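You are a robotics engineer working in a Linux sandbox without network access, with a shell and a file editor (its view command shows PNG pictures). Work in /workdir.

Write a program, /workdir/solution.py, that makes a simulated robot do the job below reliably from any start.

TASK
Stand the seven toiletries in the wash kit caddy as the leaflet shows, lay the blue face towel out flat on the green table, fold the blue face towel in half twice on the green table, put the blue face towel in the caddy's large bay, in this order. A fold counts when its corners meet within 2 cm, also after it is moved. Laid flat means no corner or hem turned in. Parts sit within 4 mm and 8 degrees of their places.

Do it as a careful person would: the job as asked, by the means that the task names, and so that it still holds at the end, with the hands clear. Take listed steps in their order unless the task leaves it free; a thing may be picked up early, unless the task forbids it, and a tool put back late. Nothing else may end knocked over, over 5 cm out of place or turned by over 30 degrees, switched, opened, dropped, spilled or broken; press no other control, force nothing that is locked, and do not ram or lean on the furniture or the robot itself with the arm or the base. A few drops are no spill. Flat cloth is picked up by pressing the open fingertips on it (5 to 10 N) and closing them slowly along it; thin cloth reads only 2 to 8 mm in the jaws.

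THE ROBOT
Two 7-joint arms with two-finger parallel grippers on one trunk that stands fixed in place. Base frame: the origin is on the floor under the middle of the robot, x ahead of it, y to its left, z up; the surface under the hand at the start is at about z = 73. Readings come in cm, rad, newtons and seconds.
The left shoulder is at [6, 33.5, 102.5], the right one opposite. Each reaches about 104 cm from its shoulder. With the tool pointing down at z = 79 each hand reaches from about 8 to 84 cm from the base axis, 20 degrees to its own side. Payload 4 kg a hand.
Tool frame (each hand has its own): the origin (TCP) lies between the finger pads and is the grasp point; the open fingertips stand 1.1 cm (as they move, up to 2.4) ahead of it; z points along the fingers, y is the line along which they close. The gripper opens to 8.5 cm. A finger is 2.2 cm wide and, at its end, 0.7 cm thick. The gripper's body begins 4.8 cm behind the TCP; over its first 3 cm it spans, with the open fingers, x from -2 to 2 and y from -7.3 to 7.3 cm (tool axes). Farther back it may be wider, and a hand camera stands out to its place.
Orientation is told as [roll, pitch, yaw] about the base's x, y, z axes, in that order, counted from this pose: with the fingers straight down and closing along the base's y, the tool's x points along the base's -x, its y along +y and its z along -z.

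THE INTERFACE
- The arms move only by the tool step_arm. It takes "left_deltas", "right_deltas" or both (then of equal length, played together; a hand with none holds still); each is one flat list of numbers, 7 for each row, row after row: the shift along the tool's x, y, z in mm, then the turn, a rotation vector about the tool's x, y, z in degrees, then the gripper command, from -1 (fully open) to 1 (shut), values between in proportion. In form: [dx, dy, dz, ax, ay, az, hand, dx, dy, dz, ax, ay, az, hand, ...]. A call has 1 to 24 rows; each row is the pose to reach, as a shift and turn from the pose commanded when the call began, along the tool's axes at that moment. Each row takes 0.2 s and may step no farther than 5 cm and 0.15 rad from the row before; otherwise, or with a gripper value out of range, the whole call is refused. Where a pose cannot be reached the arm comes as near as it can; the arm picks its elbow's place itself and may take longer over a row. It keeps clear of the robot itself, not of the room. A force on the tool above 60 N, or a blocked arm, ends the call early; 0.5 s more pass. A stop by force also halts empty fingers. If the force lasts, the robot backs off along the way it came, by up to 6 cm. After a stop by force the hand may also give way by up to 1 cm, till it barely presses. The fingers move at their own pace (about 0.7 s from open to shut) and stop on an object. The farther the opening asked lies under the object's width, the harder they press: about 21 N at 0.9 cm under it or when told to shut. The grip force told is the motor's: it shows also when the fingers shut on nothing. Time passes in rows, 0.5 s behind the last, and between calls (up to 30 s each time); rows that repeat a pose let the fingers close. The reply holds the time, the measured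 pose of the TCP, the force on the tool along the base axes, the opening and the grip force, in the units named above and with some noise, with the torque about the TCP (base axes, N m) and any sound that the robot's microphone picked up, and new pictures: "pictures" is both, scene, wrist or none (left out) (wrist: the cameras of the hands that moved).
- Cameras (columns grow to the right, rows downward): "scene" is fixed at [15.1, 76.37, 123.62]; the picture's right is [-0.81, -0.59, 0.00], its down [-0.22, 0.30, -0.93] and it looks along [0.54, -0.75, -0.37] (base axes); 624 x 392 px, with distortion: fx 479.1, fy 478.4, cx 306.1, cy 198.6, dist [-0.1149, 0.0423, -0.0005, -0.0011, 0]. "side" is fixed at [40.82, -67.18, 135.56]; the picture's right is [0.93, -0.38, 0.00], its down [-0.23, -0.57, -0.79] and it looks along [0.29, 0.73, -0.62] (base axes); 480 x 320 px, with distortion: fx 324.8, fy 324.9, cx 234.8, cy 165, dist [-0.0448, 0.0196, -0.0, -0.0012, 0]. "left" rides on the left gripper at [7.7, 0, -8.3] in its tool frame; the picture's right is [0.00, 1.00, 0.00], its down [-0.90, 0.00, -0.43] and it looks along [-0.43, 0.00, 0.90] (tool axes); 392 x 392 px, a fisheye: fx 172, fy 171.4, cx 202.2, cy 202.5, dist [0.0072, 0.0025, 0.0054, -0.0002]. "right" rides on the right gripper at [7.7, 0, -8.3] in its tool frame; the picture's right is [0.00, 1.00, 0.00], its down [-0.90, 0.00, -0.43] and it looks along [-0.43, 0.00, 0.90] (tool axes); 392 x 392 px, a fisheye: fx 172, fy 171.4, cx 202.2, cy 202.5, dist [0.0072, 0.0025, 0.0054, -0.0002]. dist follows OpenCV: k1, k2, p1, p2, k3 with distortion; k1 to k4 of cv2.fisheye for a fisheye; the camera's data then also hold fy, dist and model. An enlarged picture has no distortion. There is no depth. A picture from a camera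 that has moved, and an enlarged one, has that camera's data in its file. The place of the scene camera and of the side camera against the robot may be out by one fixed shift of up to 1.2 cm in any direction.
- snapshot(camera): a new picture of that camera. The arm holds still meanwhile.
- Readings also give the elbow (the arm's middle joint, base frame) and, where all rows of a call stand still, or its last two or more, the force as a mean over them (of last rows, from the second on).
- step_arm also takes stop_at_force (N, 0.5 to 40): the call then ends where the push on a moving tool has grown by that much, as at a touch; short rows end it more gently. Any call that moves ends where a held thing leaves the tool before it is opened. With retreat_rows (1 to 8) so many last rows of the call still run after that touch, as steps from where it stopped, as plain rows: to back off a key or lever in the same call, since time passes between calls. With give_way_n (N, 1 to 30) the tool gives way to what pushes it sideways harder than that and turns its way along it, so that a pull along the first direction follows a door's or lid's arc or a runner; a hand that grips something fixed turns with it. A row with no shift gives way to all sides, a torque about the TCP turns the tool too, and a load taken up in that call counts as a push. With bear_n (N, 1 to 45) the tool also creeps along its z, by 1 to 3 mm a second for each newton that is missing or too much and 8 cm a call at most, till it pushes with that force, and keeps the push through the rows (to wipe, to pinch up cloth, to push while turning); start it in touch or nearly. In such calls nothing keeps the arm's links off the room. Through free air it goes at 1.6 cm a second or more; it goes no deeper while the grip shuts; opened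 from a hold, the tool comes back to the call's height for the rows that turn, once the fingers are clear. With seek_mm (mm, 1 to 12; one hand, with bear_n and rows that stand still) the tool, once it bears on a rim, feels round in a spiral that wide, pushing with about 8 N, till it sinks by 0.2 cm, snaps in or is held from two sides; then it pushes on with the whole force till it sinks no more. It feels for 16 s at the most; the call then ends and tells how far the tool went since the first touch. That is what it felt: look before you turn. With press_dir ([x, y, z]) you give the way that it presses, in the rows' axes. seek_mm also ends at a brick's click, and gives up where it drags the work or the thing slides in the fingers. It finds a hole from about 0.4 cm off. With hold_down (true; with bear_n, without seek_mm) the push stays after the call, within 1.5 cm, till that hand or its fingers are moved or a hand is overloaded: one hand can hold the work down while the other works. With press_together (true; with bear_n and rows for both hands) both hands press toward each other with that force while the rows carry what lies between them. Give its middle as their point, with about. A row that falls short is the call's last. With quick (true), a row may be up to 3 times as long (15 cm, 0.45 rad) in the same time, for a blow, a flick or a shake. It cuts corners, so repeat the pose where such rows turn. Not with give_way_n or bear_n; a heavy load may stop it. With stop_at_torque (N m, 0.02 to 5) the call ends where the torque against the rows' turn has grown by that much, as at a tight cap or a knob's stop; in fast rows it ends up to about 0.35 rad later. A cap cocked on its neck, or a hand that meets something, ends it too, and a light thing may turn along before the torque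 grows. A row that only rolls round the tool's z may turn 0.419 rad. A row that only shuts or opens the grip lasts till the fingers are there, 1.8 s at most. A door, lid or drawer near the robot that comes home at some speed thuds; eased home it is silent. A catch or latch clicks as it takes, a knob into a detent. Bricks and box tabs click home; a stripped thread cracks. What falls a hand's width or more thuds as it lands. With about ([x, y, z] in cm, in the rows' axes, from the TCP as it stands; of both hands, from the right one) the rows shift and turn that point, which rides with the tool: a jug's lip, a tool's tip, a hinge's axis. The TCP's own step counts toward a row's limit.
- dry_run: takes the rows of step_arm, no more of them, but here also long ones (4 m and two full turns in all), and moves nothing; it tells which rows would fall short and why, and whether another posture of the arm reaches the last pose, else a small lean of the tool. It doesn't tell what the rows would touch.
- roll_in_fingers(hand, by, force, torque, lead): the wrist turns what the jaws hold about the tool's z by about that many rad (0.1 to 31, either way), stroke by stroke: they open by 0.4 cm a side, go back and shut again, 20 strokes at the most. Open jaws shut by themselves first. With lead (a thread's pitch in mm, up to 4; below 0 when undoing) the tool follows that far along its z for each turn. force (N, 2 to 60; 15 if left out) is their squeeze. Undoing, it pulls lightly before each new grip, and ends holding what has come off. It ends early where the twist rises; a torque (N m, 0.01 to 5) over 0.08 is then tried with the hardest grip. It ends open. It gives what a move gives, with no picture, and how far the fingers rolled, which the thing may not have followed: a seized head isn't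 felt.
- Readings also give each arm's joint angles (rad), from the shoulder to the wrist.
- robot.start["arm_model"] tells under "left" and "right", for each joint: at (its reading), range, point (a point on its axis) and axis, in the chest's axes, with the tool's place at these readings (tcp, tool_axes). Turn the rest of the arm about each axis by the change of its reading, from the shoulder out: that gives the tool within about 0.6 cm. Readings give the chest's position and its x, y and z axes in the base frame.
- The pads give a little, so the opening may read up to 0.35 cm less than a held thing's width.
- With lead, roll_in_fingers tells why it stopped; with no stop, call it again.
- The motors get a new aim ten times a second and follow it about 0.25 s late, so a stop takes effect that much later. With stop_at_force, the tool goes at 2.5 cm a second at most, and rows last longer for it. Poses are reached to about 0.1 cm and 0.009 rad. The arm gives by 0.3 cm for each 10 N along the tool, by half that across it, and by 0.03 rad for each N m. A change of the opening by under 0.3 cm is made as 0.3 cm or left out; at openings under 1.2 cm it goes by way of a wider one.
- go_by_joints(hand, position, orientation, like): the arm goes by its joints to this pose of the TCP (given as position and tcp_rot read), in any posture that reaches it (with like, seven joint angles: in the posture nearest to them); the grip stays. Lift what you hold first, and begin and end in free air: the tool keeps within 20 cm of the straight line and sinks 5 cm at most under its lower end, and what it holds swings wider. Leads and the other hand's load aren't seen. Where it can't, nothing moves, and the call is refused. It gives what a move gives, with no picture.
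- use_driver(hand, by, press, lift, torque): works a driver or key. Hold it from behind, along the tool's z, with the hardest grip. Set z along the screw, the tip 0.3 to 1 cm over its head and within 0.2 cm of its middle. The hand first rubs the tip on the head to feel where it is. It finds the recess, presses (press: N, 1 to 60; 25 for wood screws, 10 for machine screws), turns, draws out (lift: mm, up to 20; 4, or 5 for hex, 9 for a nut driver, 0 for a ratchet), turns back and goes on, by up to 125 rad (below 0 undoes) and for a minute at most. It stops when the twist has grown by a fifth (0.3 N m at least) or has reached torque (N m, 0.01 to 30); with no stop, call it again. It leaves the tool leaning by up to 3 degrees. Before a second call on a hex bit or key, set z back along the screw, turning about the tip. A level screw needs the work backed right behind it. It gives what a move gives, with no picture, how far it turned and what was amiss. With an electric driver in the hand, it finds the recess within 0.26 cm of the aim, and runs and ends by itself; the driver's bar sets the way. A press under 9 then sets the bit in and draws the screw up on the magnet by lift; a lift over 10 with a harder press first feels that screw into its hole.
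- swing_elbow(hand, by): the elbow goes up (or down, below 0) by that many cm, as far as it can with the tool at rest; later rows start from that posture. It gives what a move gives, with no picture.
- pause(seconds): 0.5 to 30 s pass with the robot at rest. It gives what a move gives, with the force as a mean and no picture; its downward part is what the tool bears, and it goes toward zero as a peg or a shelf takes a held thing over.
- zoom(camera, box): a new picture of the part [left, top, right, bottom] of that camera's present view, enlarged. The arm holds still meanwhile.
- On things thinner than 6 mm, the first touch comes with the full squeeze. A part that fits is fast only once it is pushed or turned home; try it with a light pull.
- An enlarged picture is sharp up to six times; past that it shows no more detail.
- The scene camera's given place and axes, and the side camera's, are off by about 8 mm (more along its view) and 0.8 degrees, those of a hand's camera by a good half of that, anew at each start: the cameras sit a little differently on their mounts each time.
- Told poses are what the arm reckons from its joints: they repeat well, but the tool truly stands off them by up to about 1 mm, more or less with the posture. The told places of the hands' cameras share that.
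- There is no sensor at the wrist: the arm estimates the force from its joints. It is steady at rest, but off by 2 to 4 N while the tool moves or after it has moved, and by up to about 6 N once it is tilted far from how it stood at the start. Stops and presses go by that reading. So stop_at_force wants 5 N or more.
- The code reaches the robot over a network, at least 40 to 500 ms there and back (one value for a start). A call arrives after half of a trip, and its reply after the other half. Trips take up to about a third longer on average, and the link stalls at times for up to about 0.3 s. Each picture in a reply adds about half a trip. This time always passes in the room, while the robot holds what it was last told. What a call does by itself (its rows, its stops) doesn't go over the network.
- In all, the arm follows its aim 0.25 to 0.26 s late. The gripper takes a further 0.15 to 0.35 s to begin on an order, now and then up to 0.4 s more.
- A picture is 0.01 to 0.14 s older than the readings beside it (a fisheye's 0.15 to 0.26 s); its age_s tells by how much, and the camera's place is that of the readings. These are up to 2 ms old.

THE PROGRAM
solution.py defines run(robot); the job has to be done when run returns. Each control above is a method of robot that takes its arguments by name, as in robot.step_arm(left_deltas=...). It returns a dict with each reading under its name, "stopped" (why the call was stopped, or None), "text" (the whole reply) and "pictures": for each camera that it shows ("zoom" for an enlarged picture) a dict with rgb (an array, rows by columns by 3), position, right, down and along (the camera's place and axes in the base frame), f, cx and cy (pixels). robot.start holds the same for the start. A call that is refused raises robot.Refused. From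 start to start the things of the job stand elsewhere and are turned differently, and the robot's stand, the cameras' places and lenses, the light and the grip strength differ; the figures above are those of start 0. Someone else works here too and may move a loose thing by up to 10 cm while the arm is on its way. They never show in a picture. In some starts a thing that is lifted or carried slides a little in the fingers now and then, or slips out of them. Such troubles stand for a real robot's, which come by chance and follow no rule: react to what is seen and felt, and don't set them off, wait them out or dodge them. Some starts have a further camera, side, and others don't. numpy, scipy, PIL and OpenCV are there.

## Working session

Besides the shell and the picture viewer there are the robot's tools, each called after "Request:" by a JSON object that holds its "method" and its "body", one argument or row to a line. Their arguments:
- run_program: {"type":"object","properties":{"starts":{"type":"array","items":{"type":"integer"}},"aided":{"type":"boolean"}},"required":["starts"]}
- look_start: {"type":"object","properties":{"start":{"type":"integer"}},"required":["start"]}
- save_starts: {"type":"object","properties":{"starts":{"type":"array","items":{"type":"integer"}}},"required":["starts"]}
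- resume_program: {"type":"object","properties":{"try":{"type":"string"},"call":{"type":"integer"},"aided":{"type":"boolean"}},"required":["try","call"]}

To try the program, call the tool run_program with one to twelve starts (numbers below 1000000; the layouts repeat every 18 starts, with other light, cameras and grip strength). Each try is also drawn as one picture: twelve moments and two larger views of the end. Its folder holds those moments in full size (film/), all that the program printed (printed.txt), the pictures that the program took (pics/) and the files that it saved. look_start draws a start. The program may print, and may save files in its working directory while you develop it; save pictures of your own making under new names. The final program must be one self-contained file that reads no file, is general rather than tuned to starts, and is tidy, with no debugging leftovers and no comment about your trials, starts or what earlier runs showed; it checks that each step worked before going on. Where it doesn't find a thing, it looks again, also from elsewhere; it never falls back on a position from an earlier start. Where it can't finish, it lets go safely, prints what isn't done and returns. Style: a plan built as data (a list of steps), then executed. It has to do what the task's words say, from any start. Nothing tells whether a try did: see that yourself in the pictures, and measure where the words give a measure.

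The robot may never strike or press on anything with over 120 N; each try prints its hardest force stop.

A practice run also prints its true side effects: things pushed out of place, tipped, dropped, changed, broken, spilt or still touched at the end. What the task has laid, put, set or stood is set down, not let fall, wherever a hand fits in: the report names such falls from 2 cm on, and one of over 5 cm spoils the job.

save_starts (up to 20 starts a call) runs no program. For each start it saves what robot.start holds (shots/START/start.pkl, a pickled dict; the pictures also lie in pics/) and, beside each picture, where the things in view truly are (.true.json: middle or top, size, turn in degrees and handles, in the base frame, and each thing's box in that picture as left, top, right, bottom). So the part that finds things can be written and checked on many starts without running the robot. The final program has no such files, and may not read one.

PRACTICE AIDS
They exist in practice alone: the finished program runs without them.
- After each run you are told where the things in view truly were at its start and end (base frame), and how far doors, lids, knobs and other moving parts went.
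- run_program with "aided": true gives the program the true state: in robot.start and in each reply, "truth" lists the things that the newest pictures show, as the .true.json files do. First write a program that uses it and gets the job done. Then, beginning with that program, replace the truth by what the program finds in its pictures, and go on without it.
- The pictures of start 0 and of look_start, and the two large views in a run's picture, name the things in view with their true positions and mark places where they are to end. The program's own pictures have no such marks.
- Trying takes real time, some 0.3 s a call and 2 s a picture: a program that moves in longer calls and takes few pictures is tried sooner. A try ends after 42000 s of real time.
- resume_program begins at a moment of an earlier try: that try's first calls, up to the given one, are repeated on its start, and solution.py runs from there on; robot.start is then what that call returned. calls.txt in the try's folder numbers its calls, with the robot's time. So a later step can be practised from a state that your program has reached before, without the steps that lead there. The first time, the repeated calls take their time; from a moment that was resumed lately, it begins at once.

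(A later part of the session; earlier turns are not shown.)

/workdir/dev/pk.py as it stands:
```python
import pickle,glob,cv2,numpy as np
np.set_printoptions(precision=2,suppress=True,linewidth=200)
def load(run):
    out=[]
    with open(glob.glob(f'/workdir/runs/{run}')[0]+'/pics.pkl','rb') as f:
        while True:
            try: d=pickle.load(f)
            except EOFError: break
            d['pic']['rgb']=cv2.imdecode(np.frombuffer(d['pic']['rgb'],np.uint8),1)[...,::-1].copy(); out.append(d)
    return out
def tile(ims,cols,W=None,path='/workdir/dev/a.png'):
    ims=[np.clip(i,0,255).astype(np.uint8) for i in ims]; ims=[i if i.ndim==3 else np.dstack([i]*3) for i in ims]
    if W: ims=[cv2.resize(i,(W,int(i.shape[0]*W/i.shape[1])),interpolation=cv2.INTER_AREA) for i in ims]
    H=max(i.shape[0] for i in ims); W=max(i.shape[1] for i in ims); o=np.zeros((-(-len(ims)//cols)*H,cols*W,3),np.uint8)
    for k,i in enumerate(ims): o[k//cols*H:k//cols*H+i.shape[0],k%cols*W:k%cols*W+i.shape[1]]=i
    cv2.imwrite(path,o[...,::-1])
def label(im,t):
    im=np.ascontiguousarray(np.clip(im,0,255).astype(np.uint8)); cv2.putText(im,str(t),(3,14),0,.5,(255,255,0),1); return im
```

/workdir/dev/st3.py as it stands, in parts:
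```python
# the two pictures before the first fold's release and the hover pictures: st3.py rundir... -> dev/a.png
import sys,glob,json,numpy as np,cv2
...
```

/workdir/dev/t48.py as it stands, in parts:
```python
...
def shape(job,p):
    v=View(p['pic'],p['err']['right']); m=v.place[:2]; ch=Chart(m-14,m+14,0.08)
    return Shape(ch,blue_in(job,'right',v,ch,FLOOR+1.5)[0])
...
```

```bash
cd /workdir; cat dev/p4_*.py
```

```text
# ---------------------------------------------------------------- looking round

PARKED = make_pose((35.0, 52.0), 103.0, 0.9)


class Job:
    """The robot and what it knows of the things."""

    def __init__(self, robot):
        self.body = Body(robot)
        self.left, self.right = (self.body.arms[hand] for hand in HANDS)
        self.toiletries = leaflet()
        self.caddy = Caddy(self.toiletries)
        self.palettes = {hand: Palette() for hand in HANDS}
        self.hold = self.towel = self.table_top = None
        self.tries, self.last_way = Counter(), 1.0

    def rise(self, hand, z):
        arm = self.body.arms[hand]
        if arm.pose[2] < z - 0.5:
            self.body.move({hand: arm.in_reach(make_pose(arm.pose, z, arm.pose[5]))}, within=2.0)

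    def go(self, hand, pose, near=None, opening=None):
        """Takes an empty hand to a pose high over the table."""
        arm = self.body.arms[hand]
        pose = arm.in_reach(arm.unwound(pose, near))
        self.rise(hand, min(pose[2], TABLE + 20))
        if abs(pose[5] - arm.pose[5]) > 1.7 or arm.is_twisted():
            self.rise(hand, TABLE + 22)
            self.body.swing(hand, arm.in_reach(make_pose(pose, max(pose[2], TABLE + 22), pose[5])))
        self.body.move({hand: pose}, opening)

    def park(self, hand):
        arm = self.body.arms[hand]
        self.rise(hand, PARKED[2] - 6)
        self.body.swing(hand, arm.unwound(PARKED * [1, arm.side, 1, 1, 1, arm.side], near=0.0))

    def others(self, thing=None):
        return [other.hull() for other in self.toiletries if other is not thing and other.foot is not None]

    def view_from(self, place, yaw, points, hand="right"):
        self.go(hand, self.body.camera_over(hand, place, yaw))
        return self.body.look(hand, points)


def fit_mount(caddy, views):
    """Fits the caddy's place and the camera's true mount together: those nine numbers, and how well they fit."""
    def scene(numbers):
        return [(View(view.picture, numbers[3:]), caddy.laid(caddy.edges(), numbers[:3])) for view in views]

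    guess, spread = np.r_[caddy.place, np.zeros(6)], np.array([9, 9, 1, 0.5, 0.5, 0.5, 0.01, 0.01, 0.01])
    shifts, rough = lattice((0.12, 0.12, 0.0), (24, 24, 0)), []
    for view, edges in scene(guess):
        placings = edges[:, 0] + shifts[:, None]
        rough.append(view.project(placings[sharpness(view, edges, placings).argmax()]))

    def misses(numbers):
        pixels = np.array([view.project(edges[:, 0]) for view, edges in scene(numbers)])
        return np.r_[(pixels - rough).mean(1).ravel(), (numbers - guess) / spread * [1, 1, 50, *np.ones(6)]]

    start = least_squares(misses, guess, loss="soft_l1", f_scale=3.0).x
    return fit_outlines(scene, start, (0.8, 0.6, 0.4, 0.25, 0.15), spread)


def calibrate(job, hand, eyes):
    """Measures a hand's camera, its mount and its colours, on the caddy; tells whether that worked."""
    caddy = job.caddy
    deck = caddy.laid(caddy.edges())[:, 0]
    views = [job.view_from(deck.mean(0) + offset, yaw, np.vstack([deck + 2 * UP, deck - 2 * UP]), hand)
             for offset, yaw in eyes]
    numbers, share = fit_mount(caddy, views)
    log('calib',hand,numbers[:6],np.degrees(numbers[6:]),share)  #DBG
    if share < 0.75:
        return False
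    if hand == "right":
        caddy.set_at(numbers[:3])
    job.body.camera_error[hand] = numbers[3:]
    chart = Chart(caddy.place[:2] - 25, caddy.place[:2] + 25, 0.5)
    colours, seen = chart.paint(views[0], TABLE)
    beside = seen & caddy.covers(chart.xy, 6.0) & ~caddy.covers(chart.xy, 2.5)
    greenish = beside & (colours[..., 1] > 1.1 * colours[..., 0]) & (colours[..., 1] > 0.95 * colours[..., 2])
    job.palettes[hand] = Palette(np.median(colours[greenish], 0))
    return True


def caddy_sightings(job):
    """Looks for the caddy from one place after another, and notes its rough place each time it shows."""
    for place in ((50, -22, 116), (44, -42, 114), (48, 4, 114), (36, -16, 118)):
        view = job.view_from(place, -1.0, block([place[0] + 8, place[1], TABLE], [28, 28, 0]))
        found, score = spot_caddy(job.caddy, view)
        log('spot',found,score)  #DBG
        if score > 0.25:
            job.caddy.set_at(found)
            job.caddy.known = False
            yield found


def find_caddy(job):
    """Finds the caddy with the right hand's camera."""
    job.park("left")
    eyes = [((-7, 16, 40), -1.2), ((-7, -14, 40), -1.2), ((0, 0, 21), -1.2), ((0, 0, 30), -2.8), ((0, 0, 21), -4.4)]
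    if not any(calibrate(job, "right", eyes) for _ in caddy_sightings(job)):
        raise Trouble("the caddy was not found")


def match_cameras(job):
    """Brings the left hand's camera into line with the right one."""
    job.park("right")
    matched = calibrate(job, "left", [((0, 20, 36), 3.1), ((0, 8, 32), 4.2), ((0, 12, 22), 3.1), ((0, 6, 28), 1.9)])
    job.park("left")
    if not matched:
        refind_caddy(job)
        raise Trouble("the left hand's camera did not see the caddy in its place")


def edges_shown(job, view, edges):
    """Those of the caddy's edges that nothing hides in a view of the right hand."""
    arm, points = job.right, job.caddy.laid(edges)[:, 0]
    gripper = [block([0, 0, -low - 2], [front, half, 2]) @ arm.axes.T + arm.pose[:3]
               for _, front, half, low in gripper_parts(arm.opening)[:3]]
    return edges[view.shows(view.project(points), 8) & ~view.hides(job.others() + gripper, points)]


def follow_caddy(job, view):
    """Refits the caddy in a close view; tells whether nothing speaks against its place."""
    caddy, edges = job.caddy, edges_shown(job, view, job.caddy.edges())
    if len(edges) < 30:
        return True
    place, share = fit_outlines(lambda p: [(view, caddy.laid(edges, p))], caddy.place, (0.3, 0.15), (0.1, 0.1, 0.002))
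    log('caddy',place-caddy.place,round(share,2),len(edges))  #DBG
    if share > 0.45:
        caddy.set_at(place)
    return share > 0.35


def refit_caddy(job, view):
    """Fits the caddy near its noted place in a view that shows all of it; tells whether it is there."""
    caddy = job.caddy
    edges = edges_shown(job, view, np.vstack([caddy.edges(), rectangle(np.zeros(3), CADDY_SIZE, 24, 1.0)]))
    if len(edges) < 30:
        return False
    places = caddy.place + lattice((0.2, 0.2, 0.015), (12, 12, 6))
    scores = sharpness(view, caddy.laid(edges), np.array([caddy.laid(edges, place)[:, 0] for place in places]))
    place, share = fit_outlines(lambda p: [(view, caddy.laid(edges, p))], places[scores.argmax()], (0.4, 0.25, 0.15))
    log('refit',place-caddy.place,round(share,2),len(edges))  #DBG
    if share > 0.55:
        caddy.set_at(place)
    return share > 0.55


def refind_caddy(job):
    """Measures the caddy anew, and searches for it if it has been moved."""
    def lies_there():
        return refit_caddy(job, job.view_from(job.caddy.at((-4.0, 0.0), RIM + 32), -1.57,
                                              block(job.caddy.at((0.0, 0.0)), [17, 14, 0])))

    job.caddy.known = lies_there() or any(lies_there() for _ in caddy_sightings(job))
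    if not job.caddy.known:
        raise Trouble("the caddy was not found")


def survey(job, shift):
    """Views of the table round the caddy from three places."""
    views = []
    for offset in ((-14, -14), (-19, 4), (-17, 24)):
        place = job.caddy.place[:2] + offset + shift
        place[0] = np.clip(place[0], 36, 54)
        views.append(job.view_from([*place, TABLE + 41], -1.57, block([place[0] + 4, place[1], RIM], [27, 23, 0])))
    return views


def find_toiletries(job, shift):
    """Notes for each toiletry that is not stowed where it is likely to stand, and where its colour shows."""
    views, caddy, palette = survey(job, shift), job.caddy, job.palettes["right"]
    chart = Chart(caddy.place[:2] - [46, 34], caddy.place[:2] + [15, 54], 0.25)
    on_table = chart.blurred(colour_scores("table", views, chart, palette), 3.0) > 0.08
    beside_caddy = on_table & ~caddy.covers(chart.xy, 0.5)
    free = beside_caddy.copy()
    for thing in sorted(job.toiletries, key=lambda thing: thing.colour == "white"):
        if thing.stowed:
            continue
        peaks = list(chart.peaks(standing_scores(thing, views, chart, palette) * free, 3, 4.5))
        log('peaks',thing.name,np.array([[*p,s] for p,s in peaks]).ravel())  #DBG
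        thing.likely = [xy for xy, score in peaks if score > max(0.05, 0.3 * peaks[0][1])]
        if thing.foot is not None:
            near = np.linalg.norm(chart.xy - thing.foot[:2], axis=2) < 25
            near &= beside_caddy | caddy.covers(chart.xy, 0.5) & (thing.colour != "white")
            scores = colour_scores(thing.colour, views, chart, palette) * near
            thing.patches = [xy for xy, score in chart.peaks(scores, 2, 7.0) if score > 0.2]
            if thing.colour == "white":
                thing.patches += [caddy.at(spot)[:2] for spot in (BAY_MIDDLE, (-9.0, -4.0), (-9.0, 4.0))]
        if thing.likely:
            thing.stand(thing.likely[0])
            free &= np.linalg.norm(chart.xy - thing.likely[0], axis=2) > 2.4


def look_down_on(job, thing, xy, z):
    """Measures a standing thing from straight above; tells whether it is there."""
    eye = [*xy, max(z + thing.height + 17, TABLE + 26)]
    view = job.view_from(eye, job.right.pose[5], block([*xy, z + thing.height], [4.5, 4.5, 0.5]))
    found = fit_standing(thing, view, job.palettes["right"], xy, z)
    neighbours = [other.foot[:2] for other in job.toiletries if other.stowed and other is not thing]
    if found is None or any(np.linalg.norm(found[:2] - foot) < 2.0 for foot in neighbours):
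        return False
    thing.stand(found[:2], found[2], z)
    return True


def views_round(job, xy, half):
    """Views of a place from above and from three sides."""
    return [job.view_from(np.append(xy, TABLE) + eye, -np.pi / 2, block([*xy, RIM + 1], [half, half, 2]))
            for eye in ((0, 0, 30), (0, -14, 26), (-14, 0, 26), (0, 9, 28))]


def stands_near(job, thing, xy):
    at_home = np.linalg.norm(job.caddy.own(xy) - thing.socket) < 0.8
    return any(look_down_on(job, thing, xy, level) for level in sorted(job.caddy.levels(xy), reverse=not at_home))


def note_fallen(job, thing, views, middle, axes):
    """Notes a fitted pose: quite flat if it is nearly so, and with a box's dark band at its foot."""
    thing.set_middle(middle, axes)
    side, level = thing.level_side(), job.caddy.levels(middle[:2])[0]
    if abs(axes[2, 2]) < 0.15 and thing.hull()[:, 2].min() < level + 0.6:
        thing.set_middle(np.append(middle[:2], level + thing.size[1 - side] / 2),
                         lying_axes(angle_of(axes[:, 2]), side))
    if not thing.round:
        merits = {}
        for _ in range(2):
            thing.set_middle(thing.middle(), thing.axes * [1, -1, -1])
            merits[sum(band_at_foot(thing, view) for view in views)] = thing.axes
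        log('way round',np.array(list(merits)))  #DBG
        thing.set_middle(thing.middle(), merits[max(merits)])
    lying_log(thing)  #DBG
    return thing.has_fallen()


def look_for_coloured(job, thing, xy):
    """Searches round a place for a coloured thing in any pose; tells whether it is there."""
    palette = job.palettes["right"]
    for _ in range(2):
        views, chart, before = views_round(job, xy, 9.5), Chart(xy - 13, xy + 13, 0.25), xy
        xy, score = next(chart.peaks(colour_scores(thing.colour, views, chart, palette), 1, 1.0))
        log('colour peak',xy,score)  #DBG
        if score < 0.15 or np.linalg.norm(xy - before) < 4.5:
            break
    found = fit_fallen(thing, views, palette, xy) if score > 0.15 else None
    if found is None:
        return score > 0.06 and stands_near(job, thing, xy)
    middle, axes = found
    return abs(axes[2, 2]) > 0.8 and stands_near(job, thing, middle[:2]) or note_fallen(job, thing, views, middle, axes)


def look_for_white(job, thing, xy):
    """Searches round a place for a white box that stands, lies or leans; tells whether it is there."""
    caddy, palette = job.caddy, job.palettes["right"]
    if stands_near(job, thing, xy):
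        return True
    views = views_round(job, xy, 11.0)
    for z in (FLOOR, RIM) if caddy.covers(xy, 5.0) else (TABLE,):
        found = fit_standing(thing, views[0], palette, xy, z, search=5.0)
        if found is not None and stands_near(job, thing, found[:2]):
            return True
    for search in (7, 4):
        for view in views:
            view.mute(caddy.creases() + job.others(thing))
        found = fit_pale(thing, views, xy, search)
        if found is None:
            return False
        if np.linalg.norm(found[0][:2] - xy) < 2.5:
            return note_fallen(job, thing, views, *found)
        xy = found[0][:2]
        views = views_round(job, xy, 9.0)
    return False


def locate(job, thing):
    """Measures where the thing stands or lies, first where it is thought to be."""
    look_round = look_for_white if thing.colour == "white" else look_for_coloured
    for shift in (None, (0, 0), (7, 9), (-6, -9)):
        if shift is not None:
            find_toiletries(job, shift)
        for places, look in ((thing.likely, partial(look_down_on, z=TABLE)), (thing.patches, look_round)):
            while places:
                if look(job, thing, places.pop(0)):
                    thing.likely, thing.patches = [], [thing.middle()[:2]]
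                    return
    raise Trouble(f"the {thing.name} was not found")


# ---------------------------------------------------------------- holding a toiletry

def gripper_parts(opening):
    """Fingers, knuckles, body, camera and wrist: from and to along the tool's x, half width, lowest point."""
    return [(-1.1, 1.1, opening / 2 + 1.3, -2.4), (-1.7, 1.7, opening / 2 + 3.3, 1.7),
            (-2.0, 2.0, max(7.0, opening / 2 + 4.0), 3.5), (2.0, 10.5, 3.0, 6.5), (-4.5, 4.5, 4.5, 10.0)]


def room_for(poses, parts, bodies):
    """The least gap between the parts, at any of the poses or above them, and the bodies."""
    points, gap = np.vstack([np.zeros((1, 3)), *bodies]), 9.0
    for pose in poses:
        x, y, z = ((points - pose[:3]) @ axes_of(pose)).T
        for back, front, half, low in parts:
            beyond = np.maximum([np.maximum(back - x, x - front), np.abs(y) - half, low + z], 0)
            gap = min(gap, np.sqrt((beyond ** 2).sum(0).min()))
    return gap


def settle(job, pose, within):
    """Nudges the right hand till a point 5 cm beyond its fingers is at its place."""
    arm = job.right
    for _ in range(4):
        miss = arm.pose[:3] + 5 * arm.axes[:, 2] - pose[:3] - 5 * axes_of(pose)[:, 2]
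        if np.linalg.norm(miss[:2]) < within and job.body.miss("right", pose) < 0.25:
            break
        job.body.follow({"right": pose}, rows=2)


def take(job, thing, pose, width):
    """Lowers the open fingers round a thing and shuts them just enough to hold it."""
    body, arm = job.body, job.right
    body.follow({"right": pose}, step=0.5, stop_at_force=10)
< truncated lines 326-460 >
...ambda via: np.linalg.norm(via - here) + np.linalg.norm(via - goal[:2]))
        nearest = np.minimum(np.minimum(here, goal[:2]) - [0.1, 2.0], [max(goal[0] - 9.0, 35.0), np.inf])
        detours = [via for via in detours if (via > nearest).all() and via[0] < max(here[0], goal[0]) + 4]
        for z in np.maximum(least, TABLE + np.array([0.0, 8.6, 10.2, 12.0])):
            start, end = at_height(self.arm.pose, max(z, low)), at_height(goal, z)
            need = 0.8 * min(1.2, room_for([start, end], parts, others))
            for via in detours[:36]:
                middle = np.append(via, (start + end)[2:] / 2)
                way = [*np.linspace(start, middle, 16), *np.linspace(middle, end, 16)]
                if all(room_for([pose], parts, others) > need for pose in way):
                    log('carry',z,via)  #DBG
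                    return self.move([start, middle, end])
        raise Trouble(f"there is no way for the {self.thing.name}")

    def release(self):
        body, arm = self.job.body, self.arm
        body.grip(["right"], self.width + 0.7, rows=2)
        self.job.hold = None
        body.move({"right": arm.in_reach(raised(arm.pose, 6.5), level=True)}, step=1.5)

    def set_down(self):
        """Lowers the thing onto what is under it, and lets go."""
        self.lower(self.job.caddy.levels(self.thing.middle())[-1] - 0.1, 0.3, 9)
        self.release()

    def put_aside(self):
        """Sets the thing down in the large bay, or where it was taken, and lets go in any case."""
        caddy, pose = self.job.caddy, self.arm.pose
        with suppress(Trouble):
            self.carry(np.r_[caddy.at(SPARE_SPOT)[:2], pose[2:]] if caddy.known else self.taken_at, RIM + 4.5)
        try:
            self.set_down()
        except Trouble:
            self.release()


# ---------------------------------------------------------------- setting a fallen toiletry upright

SPARE_SPOT = (2.5, 0.0)
LOW_LEAN = 0.96


def grip_across(job, thing, shift=np.zeros(3)):
    """The grip from above on a fallen thing that has the most room: that room, and its pose."""
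    arm, width, heights = job.right, thing.lying_width(), thing.hull()[:, 2]
    yaw = angle_of(thing.axes[:, thing.level_side()]) - np.pi / 2
    bodies, grips = job.others(thing) + [job.caddy.hull()], []
    for offset, half_turns, lean in itertools.product(np.linspace(-0.3, 0.3, 7) * thing.height, (0, 1), (0, -0.4, 0.4)):
        spot = thing.middle() + shift + min(offset, thing.height / 2 - 2.4 * thing.round) * thing.axes[:, 2]
        tips = make_pose(spot, max(heights.min() + 0.3, spot[2] - 1.6, heights.max() - 5.5), yaw + np.pi * half_turns,
                         lean_toward(heading(yaw), lean))
        tips[3:5] = arm.in_reach(raised(tips, 2.4), level=True)[3:5]
        pose = arm.unwound(tips_at(raised(tips, 1.1 * np.linalg.norm(tips[3:5])), width), -np.pi / 2, slack=0.0)
        room = room_for([pose], gripper_parts(width + 0.6), bodies) if tips[2] < spot[2] - 0.6 else 0.0
        awkward = (0.04 * abs(offset) + 0.3 * abs(lean) + 0.01 * abs(arm.last_joint(pose)) + abs(arm.stretch(pose))
                   + 0.3 * thing.blocked_at(pose[5]))
        grips.append((min(room, 0.6) - awkward + (room > 0.1), room, pose))
    return max(grips, key=lambda grip: grip[0])[1:]


def pushes_along(job, thing, way, distance):
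    """Pushes with the shut fingers, low down or just over the caddy's rim: the merit, start and end of each."""
    arm, hull, bodies = job.right, thing.hull(), job.others(thing) + [job.caddy.hull()]
    behind = thing.middle() + way * (((hull - thing.middle()) @ way).min() - 1.9)
    low, high = hull[:, 2].min(), hull[:, 2].max()
    for turn, z, lean in itertools.product(np.arange(12) * np.pi / 6, (low + 0.6, RIM + 0.12), (0.0, -0.25, 0.3)):
        tips = make_pose(behind, z, angle_of(way) + turn, lean_toward(way[:2], lean))
        tips = arm.unwound(tips, -np.pi / 2, slack=0.0)
        tips[3:5] = arm.in_reach(tips_at(shifted(tips, way * distance / 2)))[3:5]
        start = tips_at(raised(tips, 1.1 * np.linalg.norm(tips[3:5])))
        end = shifted(start, (distance + 0.9) * way)
        room = room_for(np.linspace(start, end, 4), gripper_parts(0.0), bodies)
        if room > 0.1 and low < tips_of(start)[2] - 0.3 * abs(lean) < high - 0.25:
            awkward = 0.1 * (z - low + abs(np.sin(2 * turn))) + 0.5 * abs(lean) + abs(arm.stretch(end))
            yield min(room, 0.5) - awkward, start, end


def push_clear(job, thing):
    """Pushes a fallen thing a little way, along or across itself, to where there is more room to take it."""
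    body, along, options = job.body, unit(thing.axes[:, 2] * [1, 1, 0]), []
    obstacles = np.vstack(job.others(thing) + [job.caddy.hull() - 0.9 * UP]) - thing.middle()
    for way, distance in itertools.product((np.cross(UP, along), np.cross(along, UP), along, -along), (2, 4, 7)):
        passed = (obstacles - np.outer(np.arange(0.5, distance + 0.6, 0.5), way)[:, None]) @ thing.axes
        if not (np.abs(passed) < thing.size / 2 - 0.3).all(-1).any():
            gain = (min(grip_across(job, thing, distance * way)[0], 0.8) - 0.04 * distance
                    + 0.1 * min(np.linalg.norm(passed[-1], axis=1).min(), 5.0))
            options += [(gain + merit, start, end) for merit, start, end in pushes_along(job, thing, way, distance)]
    if not options:
        raise Trouble(f"there is no room to take the {thing.name}")
    _, start, end = max(options, key=lambda option: option[0])
    log('push',start,end)  #DBG
    job.go("right", raised(start, 13.0), start[5], 0.0)
    body.move({"right": raised(start, 4.0)}, step=2.0, within=2.0)
    body.follow({"right": start}, step=0.5, stop_at_force=10)
    body.follow({"right": raised(end, job.right.pose[2] - start[2])}, step=0.5, stop_at_force=12)
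    body.move({"right": job.right.in_reach(raised(job.right.pose, 11.0))}, step=1.5, within=2.0)
    body.grip(["right"], 4.0)


def low_grips(job, thing, foot, axes):
    """A slanted grip near the top of a thing that lies in the bay, and the pose that then stands it there.

    Returns the room for both, and the two poses.
    """
    arm, along, width = job.right, axes[:, 2], thing.lying_width()
    grip = make_pose(foot + (thing.height - 2.0) * along, FLOOR + 2.7, angle_of(along), lean_toward(-along, LOW_LEAN))
    grip = arm.unwound(grip, -np.pi / 2, slack=0.0)
    stand = make_pose(grip[:3] - 2.0 * along, FLOOR + thing.height - 2.0,
                      grip[5] + np.pi * np.sign(arm.side * arm.last_joint(grip)),
                      lean_toward(-along, np.pi / 2 - LOW_LEAN))
    room = room_for([grip, stand], gripper_parts(width + 1.2), job.others(thing) + [job.caddy.hull()])
    return room - abs(arm.stretch(grip)) - abs(arm.stretch(raised(stand, 4.0))), grip, stand


def lay_in_bay(job, hold):
    """Lays a held thing flat in the large bay, turned so that the slanted grip has room."""
    caddy, arm, thing, options = job.caddy, job.right, hold.thing, []
    along, yaw_now = thing.axes[:, 2], arm.pose[5]
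    flat = turned(unit(np.cross(UP, along)) * np.clip(np.arcsin(along[2]), -0.8, 0.8)) @ thing.axes
    for spot, yaw in itertools.product(lattice((2.0, 1.5), (2, 1)) + BAY_MIDDLE, (1.6, 1.85, 2.1, 2.35)):
        for turn in caddy.place[2] + np.array([yaw, -yaw]) - angle_of(along):
            axes = turned([0.0, 0.0, turn]) @ flat
            foot = caddy.at(spot, FLOOR + thing.size[1 - thing.level_side()] / 2) - axes[:, 2] * thing.height / 2
            goal = arm.unwound(hold.pose_to(foot, axes, yaw_now + turn), slack=0.0)
            room = min(low_grips(job, thing, foot, axes)[0],
                       room_for([goal], gripper_parts(hold.width + 1.0), job.others(thing) + [caddy.hull()]))
            stretch = abs(arm.stretch(raised(goal, 9.0))) + abs(arm.stretch(goal))
            options.append((min(room, 1.5) - stretch - 0.1 * abs(goal[5] - yaw_now), goal))
    log('lay',max(options, key=lambda option: option[0]))  #DBG
    hold.carry(max(options, key=lambda option: option[0])[1], RIM + 1.5)
    hold.set_down()


def stand_in_bay(job, hold):
    """Stands a held thing, which was only leaning, on its foot in the large bay."""
    def merit(goal):
        room = room_for([goal], gripper_parts(hold.width + 1.0), job.others(hold.thing))
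        return min(room, 1.5) - abs(arm.stretch(raised(goal, 6.0))) - 0.1 * abs(goal[5] - arm.pose[5])

    arm, spot = job.right, job.caddy.at(SPARE_SPOT, FLOOR)
    goals = [arm.unwound(hold.pose_for(spot, yaw), slack=0.0) for yaw in np.arange(0, 2 * np.pi, 0.4)]
    hold.carry(max(goals, key=merit), RIM + 1.5)
    hold.set_down()


def move_to_bay(job, thing):
    """Takes a fallen thing from above and sets it down in the large bay."""
    room, pose = grip_across(job, thing)
    log('across',room,pose)  #DBG
    if room < 0.1:
        return push_clear(job, thing)
    width = thing.lying_width()
    job.go("right", raised(pose, 12.0), pose[5], width + min(0.6 + room, 2.0))
    job.body.move({"right": raised(pose, 6.0)}, step=2.0)
    hold = take(job, thing, pose, width)
    (stand_in_bay if thing.axes[2, 2] > 0.72 else lay_in_bay)(job, hold)


def set_upright(job, thing):
    """One step toward standing a fallen thing up: out of a tight spot, into the bay, or onto its foot."""
    room, grip, stand = low_grips(job, thing, thing.foot, thing.axes)
    log('low',room,grip,stand)  #DBG
    if room < 0.05 or abs(thing.axes[2, 2]) > 0.01 or not job.caddy.in_bay(thing.hull(), 0.3).all():
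        return move_to_bay(job, thing)
    width = thing.lying_width()
    job.go("right", make_pose(grip, TABLE + 22, grip[5]), grip[5], width + 1.4)
    job.body.move({"right": [raised(grip, 15.0), raised(grip, 4.0)]}, step=2.0)
    hold = take(job, thing, grip, width)
    stand = raised(hold.pose_for(np.append(stand[:2], FLOOR), stand[5]), 3.5)
    hold.move([raised(grip, stand[2] - grip[2]), stand])
    hold.set_down()


# ---------------------------------------------------------------- standing the toiletries in the caddy

def plan_grip(job, thing):
    """The grip with the most room at both ends: its pose, the width held, and the yaw at the socket."""
    arm, caddy, others = job.right, job.caddy, job.others(thing)
    own_yaw = angle_of(thing.axes[:, 0])
    if thing.round:
        ways = [(yaw, thing.size[0], -1.5 * np.pi, 0.0) for yaw in np.arange(-np.pi, np.pi, 0.13)]
    else:
        ways = [(own_yaw + np.pi * k + turn, thing.size[side], end, 0.35 * side)
                for k in (0, 1) for side, turn, end in ((0, np.pi / 2, 0.0), (1, 0.0, -1.5 * np.pi))]
    grips = []
    for yaw, width, end_yaw, cost in ways:
        end_yaw += caddy.place[2]
        for depth in (2.7, 2.0) if thing.round else (2.7, 1.7, 0.7, -0.2):
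            pose = arm.unwound(make_pose(thing.foot, thing.foot[2] + thing.height - depth, yaw), end_yaw, slack=0.0)
            pose = arm.in_reach(pose, level=True)
            lean = turned([0, 0, end_yaw - pose[5]])[:2, :2] @ pose[3:5]
            end = make_pose(caddy.at(thing.socket), FLOOR + thing.height - depth, end_yaw, lean)
            room = min(room_for([pose], gripper_parts(width + 1.0), others + [caddy.hull() - 0.15 * UP]),
                       1.5 * room_for([end], gripper_parts(width + 0.7), others))
            in_sight = room_for([pose], [(2.0, 6.0, 0.5, -1.0)], others) > 0.5
            merit = (min(room, 0.9) + 0.1 * min(room, 2) + 0.1 * depth + 0.15 * in_sight - cost
                     - 0.07 * abs(pose[5] - end_yaw) - 2 * np.linalg.norm(lean) - 0.5 * thing.blocked_at(yaw))
            if room > 0.1 and arm.stretch(pose) == 0:
                grips.append((merit, pose, width, end_yaw))
    if not grips:
        raise Trouble(f"there is no room to take the {thing.name}")
    log('grip',thing.name,max(grips, key=lambda grip: grip[0]))  #DBG
    return max(grips, key=lambda grip: grip[0])[1:]


def pick(job, thing):
    """Grips a standing toiletry; returns the hold and the yaw for its socket."""
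    body, arm = job.body, job.right
    pose, width, end_yaw = plan_grip(job, thing)
    if abs(pose[5] - arm.pose[5]) > 0.7:
        job.go("right", body.camera_over("right", [*thing.foot[:2], body.camera("right").place[2]], pose[5]), pose[5])
        if not look_down_on(job, thing, thing.foot[:2], thing.foot[2]):
            raise Trouble(f"the {thing.name} has moved")
        pose, width, end_yaw = plan_grip(job, thing)
    hover = raised(pose, thing.foot[2] + thing.height + 3.2 - pose[2])
    body.move({"right": [arm.in_reach(raised(hover, 4.0)), arm.in_reach(hover)]}, width + 1.0)
    view = body.look("right", block(thing.foot + UP * (thing.height - 1), [3.2, 3.2, 2.0]))
    if not still_stands(thing, view, job.palettes["right"]):
        raise Trouble(f"the {thing.name} has moved")
    hold = take(job, thing, pose, width)
    hold.study()
    return hold, end_yaw


def insert(job, hold, yaw):
    """Brings the held thing over its socket, with two looks at both, and slides it in."""
    thing, caddy = hold.thing, job.caddy

    def over_socket(gap):
        return hold.pose_for(caddy.at(thing.socket, RIM + gap), yaw)

    hold.carry(over_socket(0.0))
    for gap in (3.0, 0.7):
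        job.body.follow({"right": over_socket(gap)}, step=0.5, stop_at_force=12)
        if hold.carry_along() > RIM + gap + 0.6:
            raise Trouble(f"the {thing.name} met something above its socket")
        settle(job, over_socket(gap), 0.1)
        view = hold.picture(block(caddy.at(thing.socket), [5.5, 5.5, 0]))
        hold.carry_along()
        hold.check(view)
        if not follow_caddy(job, view):
            caddy.known = False
            raise Trouble("the caddy has moved")
    settle(job, over_socket(0.3), 0.03)
    if hold.lower(RIM - 0.7, 0.15, 7) > RIM - 0.4:
        log('SEEK',thing.foot-caddy.at(thing.socket),job.right.force)  #DBG
        job.body.follow({"right": job.right.pose}, rows=4, bear_n=10, seek_mm=4)
    log('entered',hold.carry_along()-RIM,job.right.force)  #DBG
    if hold.lower(FLOOR - 1.5, 0.2, 9) > FLOOR + 0.9:
        caddy.known = False
        raise Trouble(f"the {thing.name} did not go into its socket")
    hold.release()


def in_socket(job, thing):
    return np.linalg.norm(thing.foot - job.caddy.at(thing.socket, FLOOR)) < 0.4 and not thing.has_fallen()


def stand_in_caddy(thing, job):
    if thing.stowed:
        return None
    if not job.caddy.known:
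        refind_caddy(job)
    for _ in range(6):
        locate(job, thing)
        if not thing.has_fallen():
            return None if in_socket(job, thing) else insert(job, *pick(job, thing))
        set_upright(job, thing)
    raise Trouble(f"the {thing.name} could not be set upright")


def is_stowed(thing, job):
    socket = job.caddy.at(thing.socket)[:2]
    thing.stowed = thing.stowed or look_down_on(job, thing, socket, FLOOR) and in_socket(job, thing)
    log('stowed',thing.name,thing.stowed)  #DBG
    return thing.stowed
```

View /workdir/runs/030_start385/film.png

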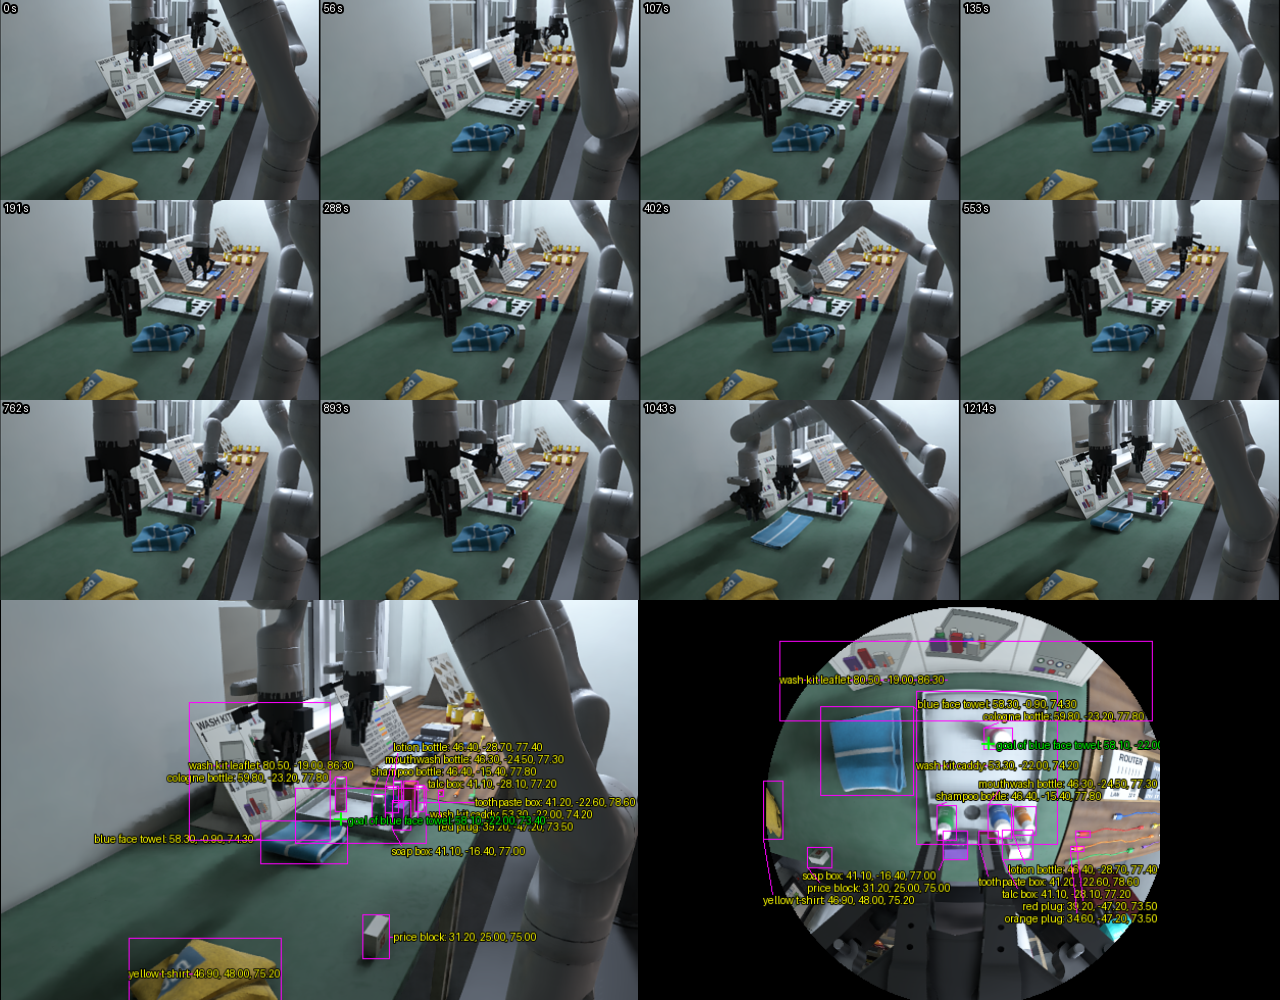

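```bash
cd /workdir; sed -n 320,462p dev/p4_*.py; awk '$2>150 && $2<560 && $4=="zoom"{printf "%s(%ds) ",$1,$2}' runs/030_start385/calls.txt; cat dev/rp.py | head -40; cat dev/off.py
```

```text
def take(job, thing, pose, width):
    """Lowers the open fingers round a thing and shuts them just enough to hold it."""
    body, arm = job.body, job.right
    body.follow({"right": pose}, step=0.5, stop_at_force=10)
    if body.miss("right", pose) > (1.0 if thing.has_fallen() else 0.6):
        thing.blocked.append(pose[5])
        raise Trouble(f"the fingers did not get round the {thing.name}")
    settle(job, raised(pose, arm.pose[2] - pose[2]) if thing.has_fallen() else pose, 0.06)
    body.grip(["right"], width - 0.6, rows=3)
    if thing.has_fallen() and arm.opening < width - 0.4 and width > thing.size[1]:
        width = thing.size[1]
        body.grip(["right"], width - 0.6, rows=3)
    job.hold = Hold(job, thing, max(width, arm.opening))
    if not width - 0.4 < arm.opening < thing.size[0 if thing.has_fallen() or width > thing.size[1] else 1] + 0.3:
        job.hold.release()
        raise Trouble(f"the {thing.name} is not in the fingers")
    return job.hold


def slid(points, slides):
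    """Points in the tool's axes after slides along the pads: each a shift in x and z and a turn about y."""
    turns = turned(np.multiply.outer(slides[..., 2], [0.0, 1.0, 0.0]))
    return points @ np.swapaxes(turns, -1, -2) + (slides[..., :2] @ np.eye(3)[[0, 2]])[..., None, :]


class Hold:
    """A toiletry in the right hand: its foot and axes in the tool's axes, and the print on its face."""

    def __init__(self, job, thing, width):
        self.job, self.arm, self.thing, self.width = job, job.right, thing, width
        self.taken_at, self.face, self.pattern = self.arm.pose, None, None
        self.note()

    def note(self):
        self.foot = (self.thing.foot - self.arm.pose[:3]) @ self.arm.axes
        self.axes = self.arm.axes.T @ self.thing.axes

    def study(self):
        """Measures how a standing thing sits in the fingers."""
        view = self.picture()
        if self.in_sight(view):
            self.thing.foot = fit_gripped(self.thing, view)
        self.note()
        self.face = (self.face_in(view) - self.arm.pose[:3]) @ self.arm.axes
        log('gripped',self.foot,self.in_sight(view))  #DBG
        self.check(view)

    def picture(self, also=()):
        hull = self.thing.hull()
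        return self.job.body.look("right", [*(hull + (hull - hull.mean(0)) * 0.25), *also])

    def face_in(self, view):
        thing = self.thing
        return thing.face((view.place - thing.foot) @ thing.axes) @ thing.axes.T + thing.foot

    def in_sight(self, view):
        nearer = [hull for hull in self.job.others(self.thing)
                  if (hull.mean(0) - self.thing.foot) @ self.arm.axes[:, 0] > 1]
        return view.hides(nearer, self.face_in(view)).mean() < 0.15

    def carry_along(self):
        """Brings the thing's noted place up to date with the hand's; returns the height of its lowest point."""
        thing = self.thing
        thing.foot, thing.axes = self.arm.pose[:3] + self.arm.axes @ self.foot, self.arm.axes @ self.axes
        thing.likely, thing.patches = [], [thing.middle()[:2]]
        if self.arm.opening < self.width - 0.4:
            raise Trouble(f"the {thing.name} slipped out of the fingers")
        return thing.hull()[:, 2].min()

    def check(self, view):
        """Notes how far the thing has slid along the pads: by its print, or on a box's plain side by its edges."""
        if not self.in_sight(view):
            return
        if self.width < self.thing.size[0] - 0.3:
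            slide = self.slide_of_edges(view)
        elif self.pattern is None:
            self.pattern = print_of(view, self.face @ self.arm.axes.T + self.arm.pose[:3])
            return
        else:
            slide = self.slide_of_print(view)
        self.foot, self.face = slid(self.foot[None], slide)[0], slid(self.face, slide)
        self.axes = turned([0.0, slide[2], 0.0]) @ self.axes
        self.carry_along()
        if slide.any(): log('SLID',self.foot)  #DBG

    def slide_of_edges(self, view):
        thing, drops = self.thing, np.arange(-0.3, 3.0, 0.03)
        outline = placed(thing.outline((view.place - thing.foot) @ thing.axes), thing.foot, thing.axes)
        scores = sharpness(view, outline, outline[:, 0] - drops[:, None, None] * UP)
        log('edges',drops[np.argmax(scores - 0.02 * drops)],round(scores.max(),2))  #DBG
        return np.append(-drops[np.argmax(scores - 0.02 * drops)] * self.arm.axes[2, [0, 2]], 0.0)

    def slide_of_print(self, view):
        def seen(points):
            return print_of(view, points @ self.arm.axes.T + self.arm.pose[:3])

        best = np.array([0.0, 1.3, 0.0])
        for steps, counts, skip in (((0.12, 0.1, 0.03), (9, 20, 5), 4), ((0.04, 0.04, 0.008), (4, 4, 4), 2),
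                                    ((0.015, 0.015, 0.003), (3, 3, 3), 2)):
            slides, pattern = best + lattice(steps, counts), unit(self.pattern[::skip])
            scores = seen(slid(self.face[::skip], slides)) @ pattern
            best = slides[np.argmax(scores - np.abs(slides) @ [0.08, 0.05, 0.8])]
        log('slide',best*[1,1,57.3],round(scores.max(),2),round(seen(self.face[::skip]) @ pattern,2))  #DBG
        return best * (scores.max() > max(0.5, seen(self.face[::skip]) @ pattern + 0.2))

    def pose_to(self, foot, axes, near_yaw):
        """The tool's pose that gives the thing this foot and these axes."""
        tool = axes @ self.axes.T
        return pose_of(foot - tool @ self.foot, tool, near_yaw)

    def pose_for(self, foot, yaw):
        """The tool's pose that stands the thing upright at a place, with the fingers closing as at this yaw."""
        up = self.axes[:, 2]
        across = unit(np.array([0.0, 1.0, 0.0]) - up[1] * up)
        upright = np.array([np.cross(across, up), across, up]) @ self.axes
        return self.pose_to(foot, turned([0.0, 0.0, yaw]) @ upright, yaw)

    def move(self, poses, step=2.0):
        stopped = self.job.body.follow({"right": poses}, step=step)
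        drop_now(self)  #DBG
        self.carry_along()
        if stopped or self.job.body.miss("right", np.atleast_2d(poses)[-1]) > 1.0:
            raise Trouble(stopped or f"the {self.thing.name} could not be carried")

    def lower(self, z, step, force):
        """Lowers the thing to a height, or till it bears on something; returns the height that it came to."""
        self.job.body.follow({"right": raised(self.arm.pose, z - self.carry_along())}, step=step, stop_at_force=force)
        return self.carry_along()

    def carry(self, goal, least=RIM + 3.0):
        """Carries the thing, no higher than is needed, to above a pose of the tool."""
        def at_height(pose, z):
            return raised(pose, z - pose[2] - (hull @ axes_of(pose)[2]).min())

        low, others = self.carry_along(), self.job.others(self.thing)
        here, hull = self.arm.pose[:2], (self.thing.hull() - self.arm.pose[:3]) @ self.arm.axes
        parts = gripper_parts(self.width) + [(hull[:, 0].min(), hull[:, 0].max(), self.width / 2, -hull[:, 2].max())]
        detours = sorted(((here + goal[:2]) / 2 + shift for shift in lattice((4.0, 4.0), (4, 4))),
                         key=lambda via: np.linalg.norm(via - here) + np.linalg.norm(via - goal[:2]))
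        nearest = np.minimum(np.minimum(here, goal[:2]) - [0.1, 2.0], [max(goal[0] - 9.0, 35.0), np.inf])
        detours = [via for via in detours if (via > nearest).all() and via[0] < max(here[0], goal[0]) + 4]
89(151s) 92(154s) 96(161s) 105(182s) 108(185s) 111(187s) 115(191s) 119(195s) 122(199s) 125(202s) 129(206s) 132(210s) 135(214s) 138(217s) 142(222s) 163(275s) 166(278s) 169(281s) 173(285s) 188(320s) 191(323s) 194(326s) 198(331s) 214(374s) 217(377s) 220(380s) 224(385s) 240(425s) 243(428s) 246(431s) 250(437s) 253(440s) 257(445s) 260(448s) 263(451s) 266(458s) 269(461s) 272(464s) 276(469s) 279(472s) 283(477s) 286(480s) 289(484s) 292(490s) 295(493s) 298(497s) 302(501s) 305(504s) 309(509s) 312(512s) 315(515s) 318(521s) 321(524s) 324(527s) 328(531s) 331(534s) 335(539s) 341(556s) 344(559s) # replays the towel vision on the pictures of unaided runs
import sys,json,types
from off import *
np.set_printoptions(precision=1,suppress=True,linewidth=200)
def loadv(f):
    j=json.load(open(f[:-3]+'json')); j['f_']=f; return j
def view(j): return View(dict(j,rgb=cv2.imread(j['f_'])[...,::-1]))
def pal(v,mid):
    ch=Chart(mid-24,mid+24,0.5); c,s=ch.paint(v,73); c=c[s]; g=(c[:,1]>c[:,0]*1.1)&(c[:,1]>c[:,2]); return Palette(np.median(c[g],0))
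def stages(r):
    J=[loadv(f) for f in sorted(glob.glob(r+'/pics/*_zoom.png'),key=lambda f:int(f.split('/')[-1].split('_')[0]))]
    I=[i for i,(a,b) in enumerate(zip(J,J[1:])) if abs(a['position'][2]-104)<2 and abs(b['position'][2]-104)<2 and abs(a['position'][1]-b['position'][1]-34)<3]
    return J,I
def shape(J,i):
    a,b=J[i:i+2]; mid=(np.array(a['position'])+b['position'])[:2]/2-[2,0]; V=dict(zip(HANDS,map(view,(a,b))))
    job=types.SimpleNamespace(palettes={h:pal(v,mid) for h,v in V.items()},others=lambda:[])
    chart=Chart(mid-24,mid+24,0.08); masks,seen=zip(*(cloth_in(job,h,v,chart,73.3) for h,v in V.items()))
    job.towel=Shape(chart,largest(np.any(masks,0)&np.all(np.array(masks)|~np.array(seen),0))); job.V=V; return job
if __name__=='__main__':
  for r in sorted(sum((glob.glob('/workdir/runs/'+a+'*') for a in sys.argv[1:]),[])):
    J,I=stages(r); job=shape(J,I[-3]); t=job.towel; out=[]; R=np.array([t.far,t.left])
    for hand,index,j in (('left',3,J[I[-2]-2]),('right',2,J[I[-2]-1])):
        c=t.outermost(index); ch=Chart(c-6,c+6,0.06); cl,se=cloth_in(job,hand,view(j),ch,73.4); out.append(R@(t.outermost(index,ch.xy[cl&se])-t.corners[index]))
    f=shape(J,I[-2]).towel
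    print(r[-3:],'ang %4.1f'%np.degrees(angle_of(t.far)),'shear %4.1f'%((t.corners[0]+t.corners[1]-t.corners[2]-t.corners[3])@t.left/2),'sides',t.sides,'below L,R',*out,'F1 corners 3,2',R@(f.corners[3]-t.corners[3]),R@(f.corners[2]-t.corners[2]),'outer',R@(f.outermost(3)-t.corners[3]),R@(f.outermost(2)-t.corners[2]))
from pk import *
import pickle,time,glob,os
src=''.join(open('/workdir/dev/'+f).read() for f in sorted(os.listdir('/workdir/dev')) if f[0]=='p' and f[1].isdigit())
exec(src)
LOGGED=[]
def log(*a): LOGGED.append(a)
```

```bash
cd /workdir; cat > dev/zm.py <<'E'
import sys,cv2,numpy as np
r=sys.argv[1]; cols=int(sys.argv[2]); w=int(sys.argv[3]); ims=[]
for n in sys.argv[4:]:
    im=cv2.imread(f'{r}/pics/{int(n):03d}_zoom.png'); s=w/max(im.shape[:2]); im=cv2.resize(im,None,fx=s,fy=s,interpolation=cv2.INTER_AREA)
    c=np.zeros((w,w,3),np.uint8); c[:im.shape[0],:im.shape[1]]=im[:w,:w]; cv2.putText(c,n,(3,16),0,0.55,(0,255,255),2); ims.append(c)
while len(ims)%cols: ims.append(ims[0]*0)
cv2.imwrite('dev/a.png',np.vstack([np.hstack(ims[i:i+cols]) for i in range(0,len(ims),cols)]))
E
python3 dev/zm.py runs/030_start385 7 200 96 115 119 122 125 129 132 135 138 142 163 166 169 173 188 191 194 198 214 217 220 224 240 243 246 250 253 257 260 263 266 269 272 276 279; sed -n 96,104p runs/030_start385/calls.txt | tr '\n' ';';  sed -n 142,162p runs/030_start385/calls.txt | tr '\n' ';'
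```

```text
96 161.7 s zoom;97 164.5 s step_arm;98 165.9 s step_arm;99 167.5 s step_arm;100 168.3 s step_arm;101 169.2 s step_arm;102 180.0 s go_by_joints;103 180.9 s step_arm;104 182.0 s pause;142 222.4 s zoom;143 224.2 s step_arm;144 232.7 s go_by_joints;145 233.8 s step_arm;146 235.1 s step_arm;147 238.3 s step_arm;148 239.4 s step_arm;149 240.4 s step_arm;150 241.4 s step_arm;151 242.4 s step_arm;152 244.9 s step_arm;153 250.2 s step_arm;154 255.6 s step_arm;155 257.0 s step_arm;156 258.7 s step_arm;157 260.3 s step_arm;158 261.6 s step_arm;159 262.4 s step_arm;160 273.2 s go_by_joints;161 274.0 s step_arm;162 275.1 s pause;[ WARN:0@0.006] global loadsave.cpp:275 findDecoder imread_('runs/030_start385/pics/096_zoom.png'): can't open/read file: check file path/integrity
Traceback (most recent call last):
  File "/workdir/dev/zm.py", line 4, in <module>
    im=cv2.imread(f'{r}/pics/{int(n):03d}_zoom.png'); s=w/max(im.shape[:2]); im=cv2.resize(im,None,fx=s,fy=s,interpolation=cv2.INTER_AREA)
                                                              ^^^^^^^^
AttributeError: 'NoneType' object has no attribute 'shape'
```

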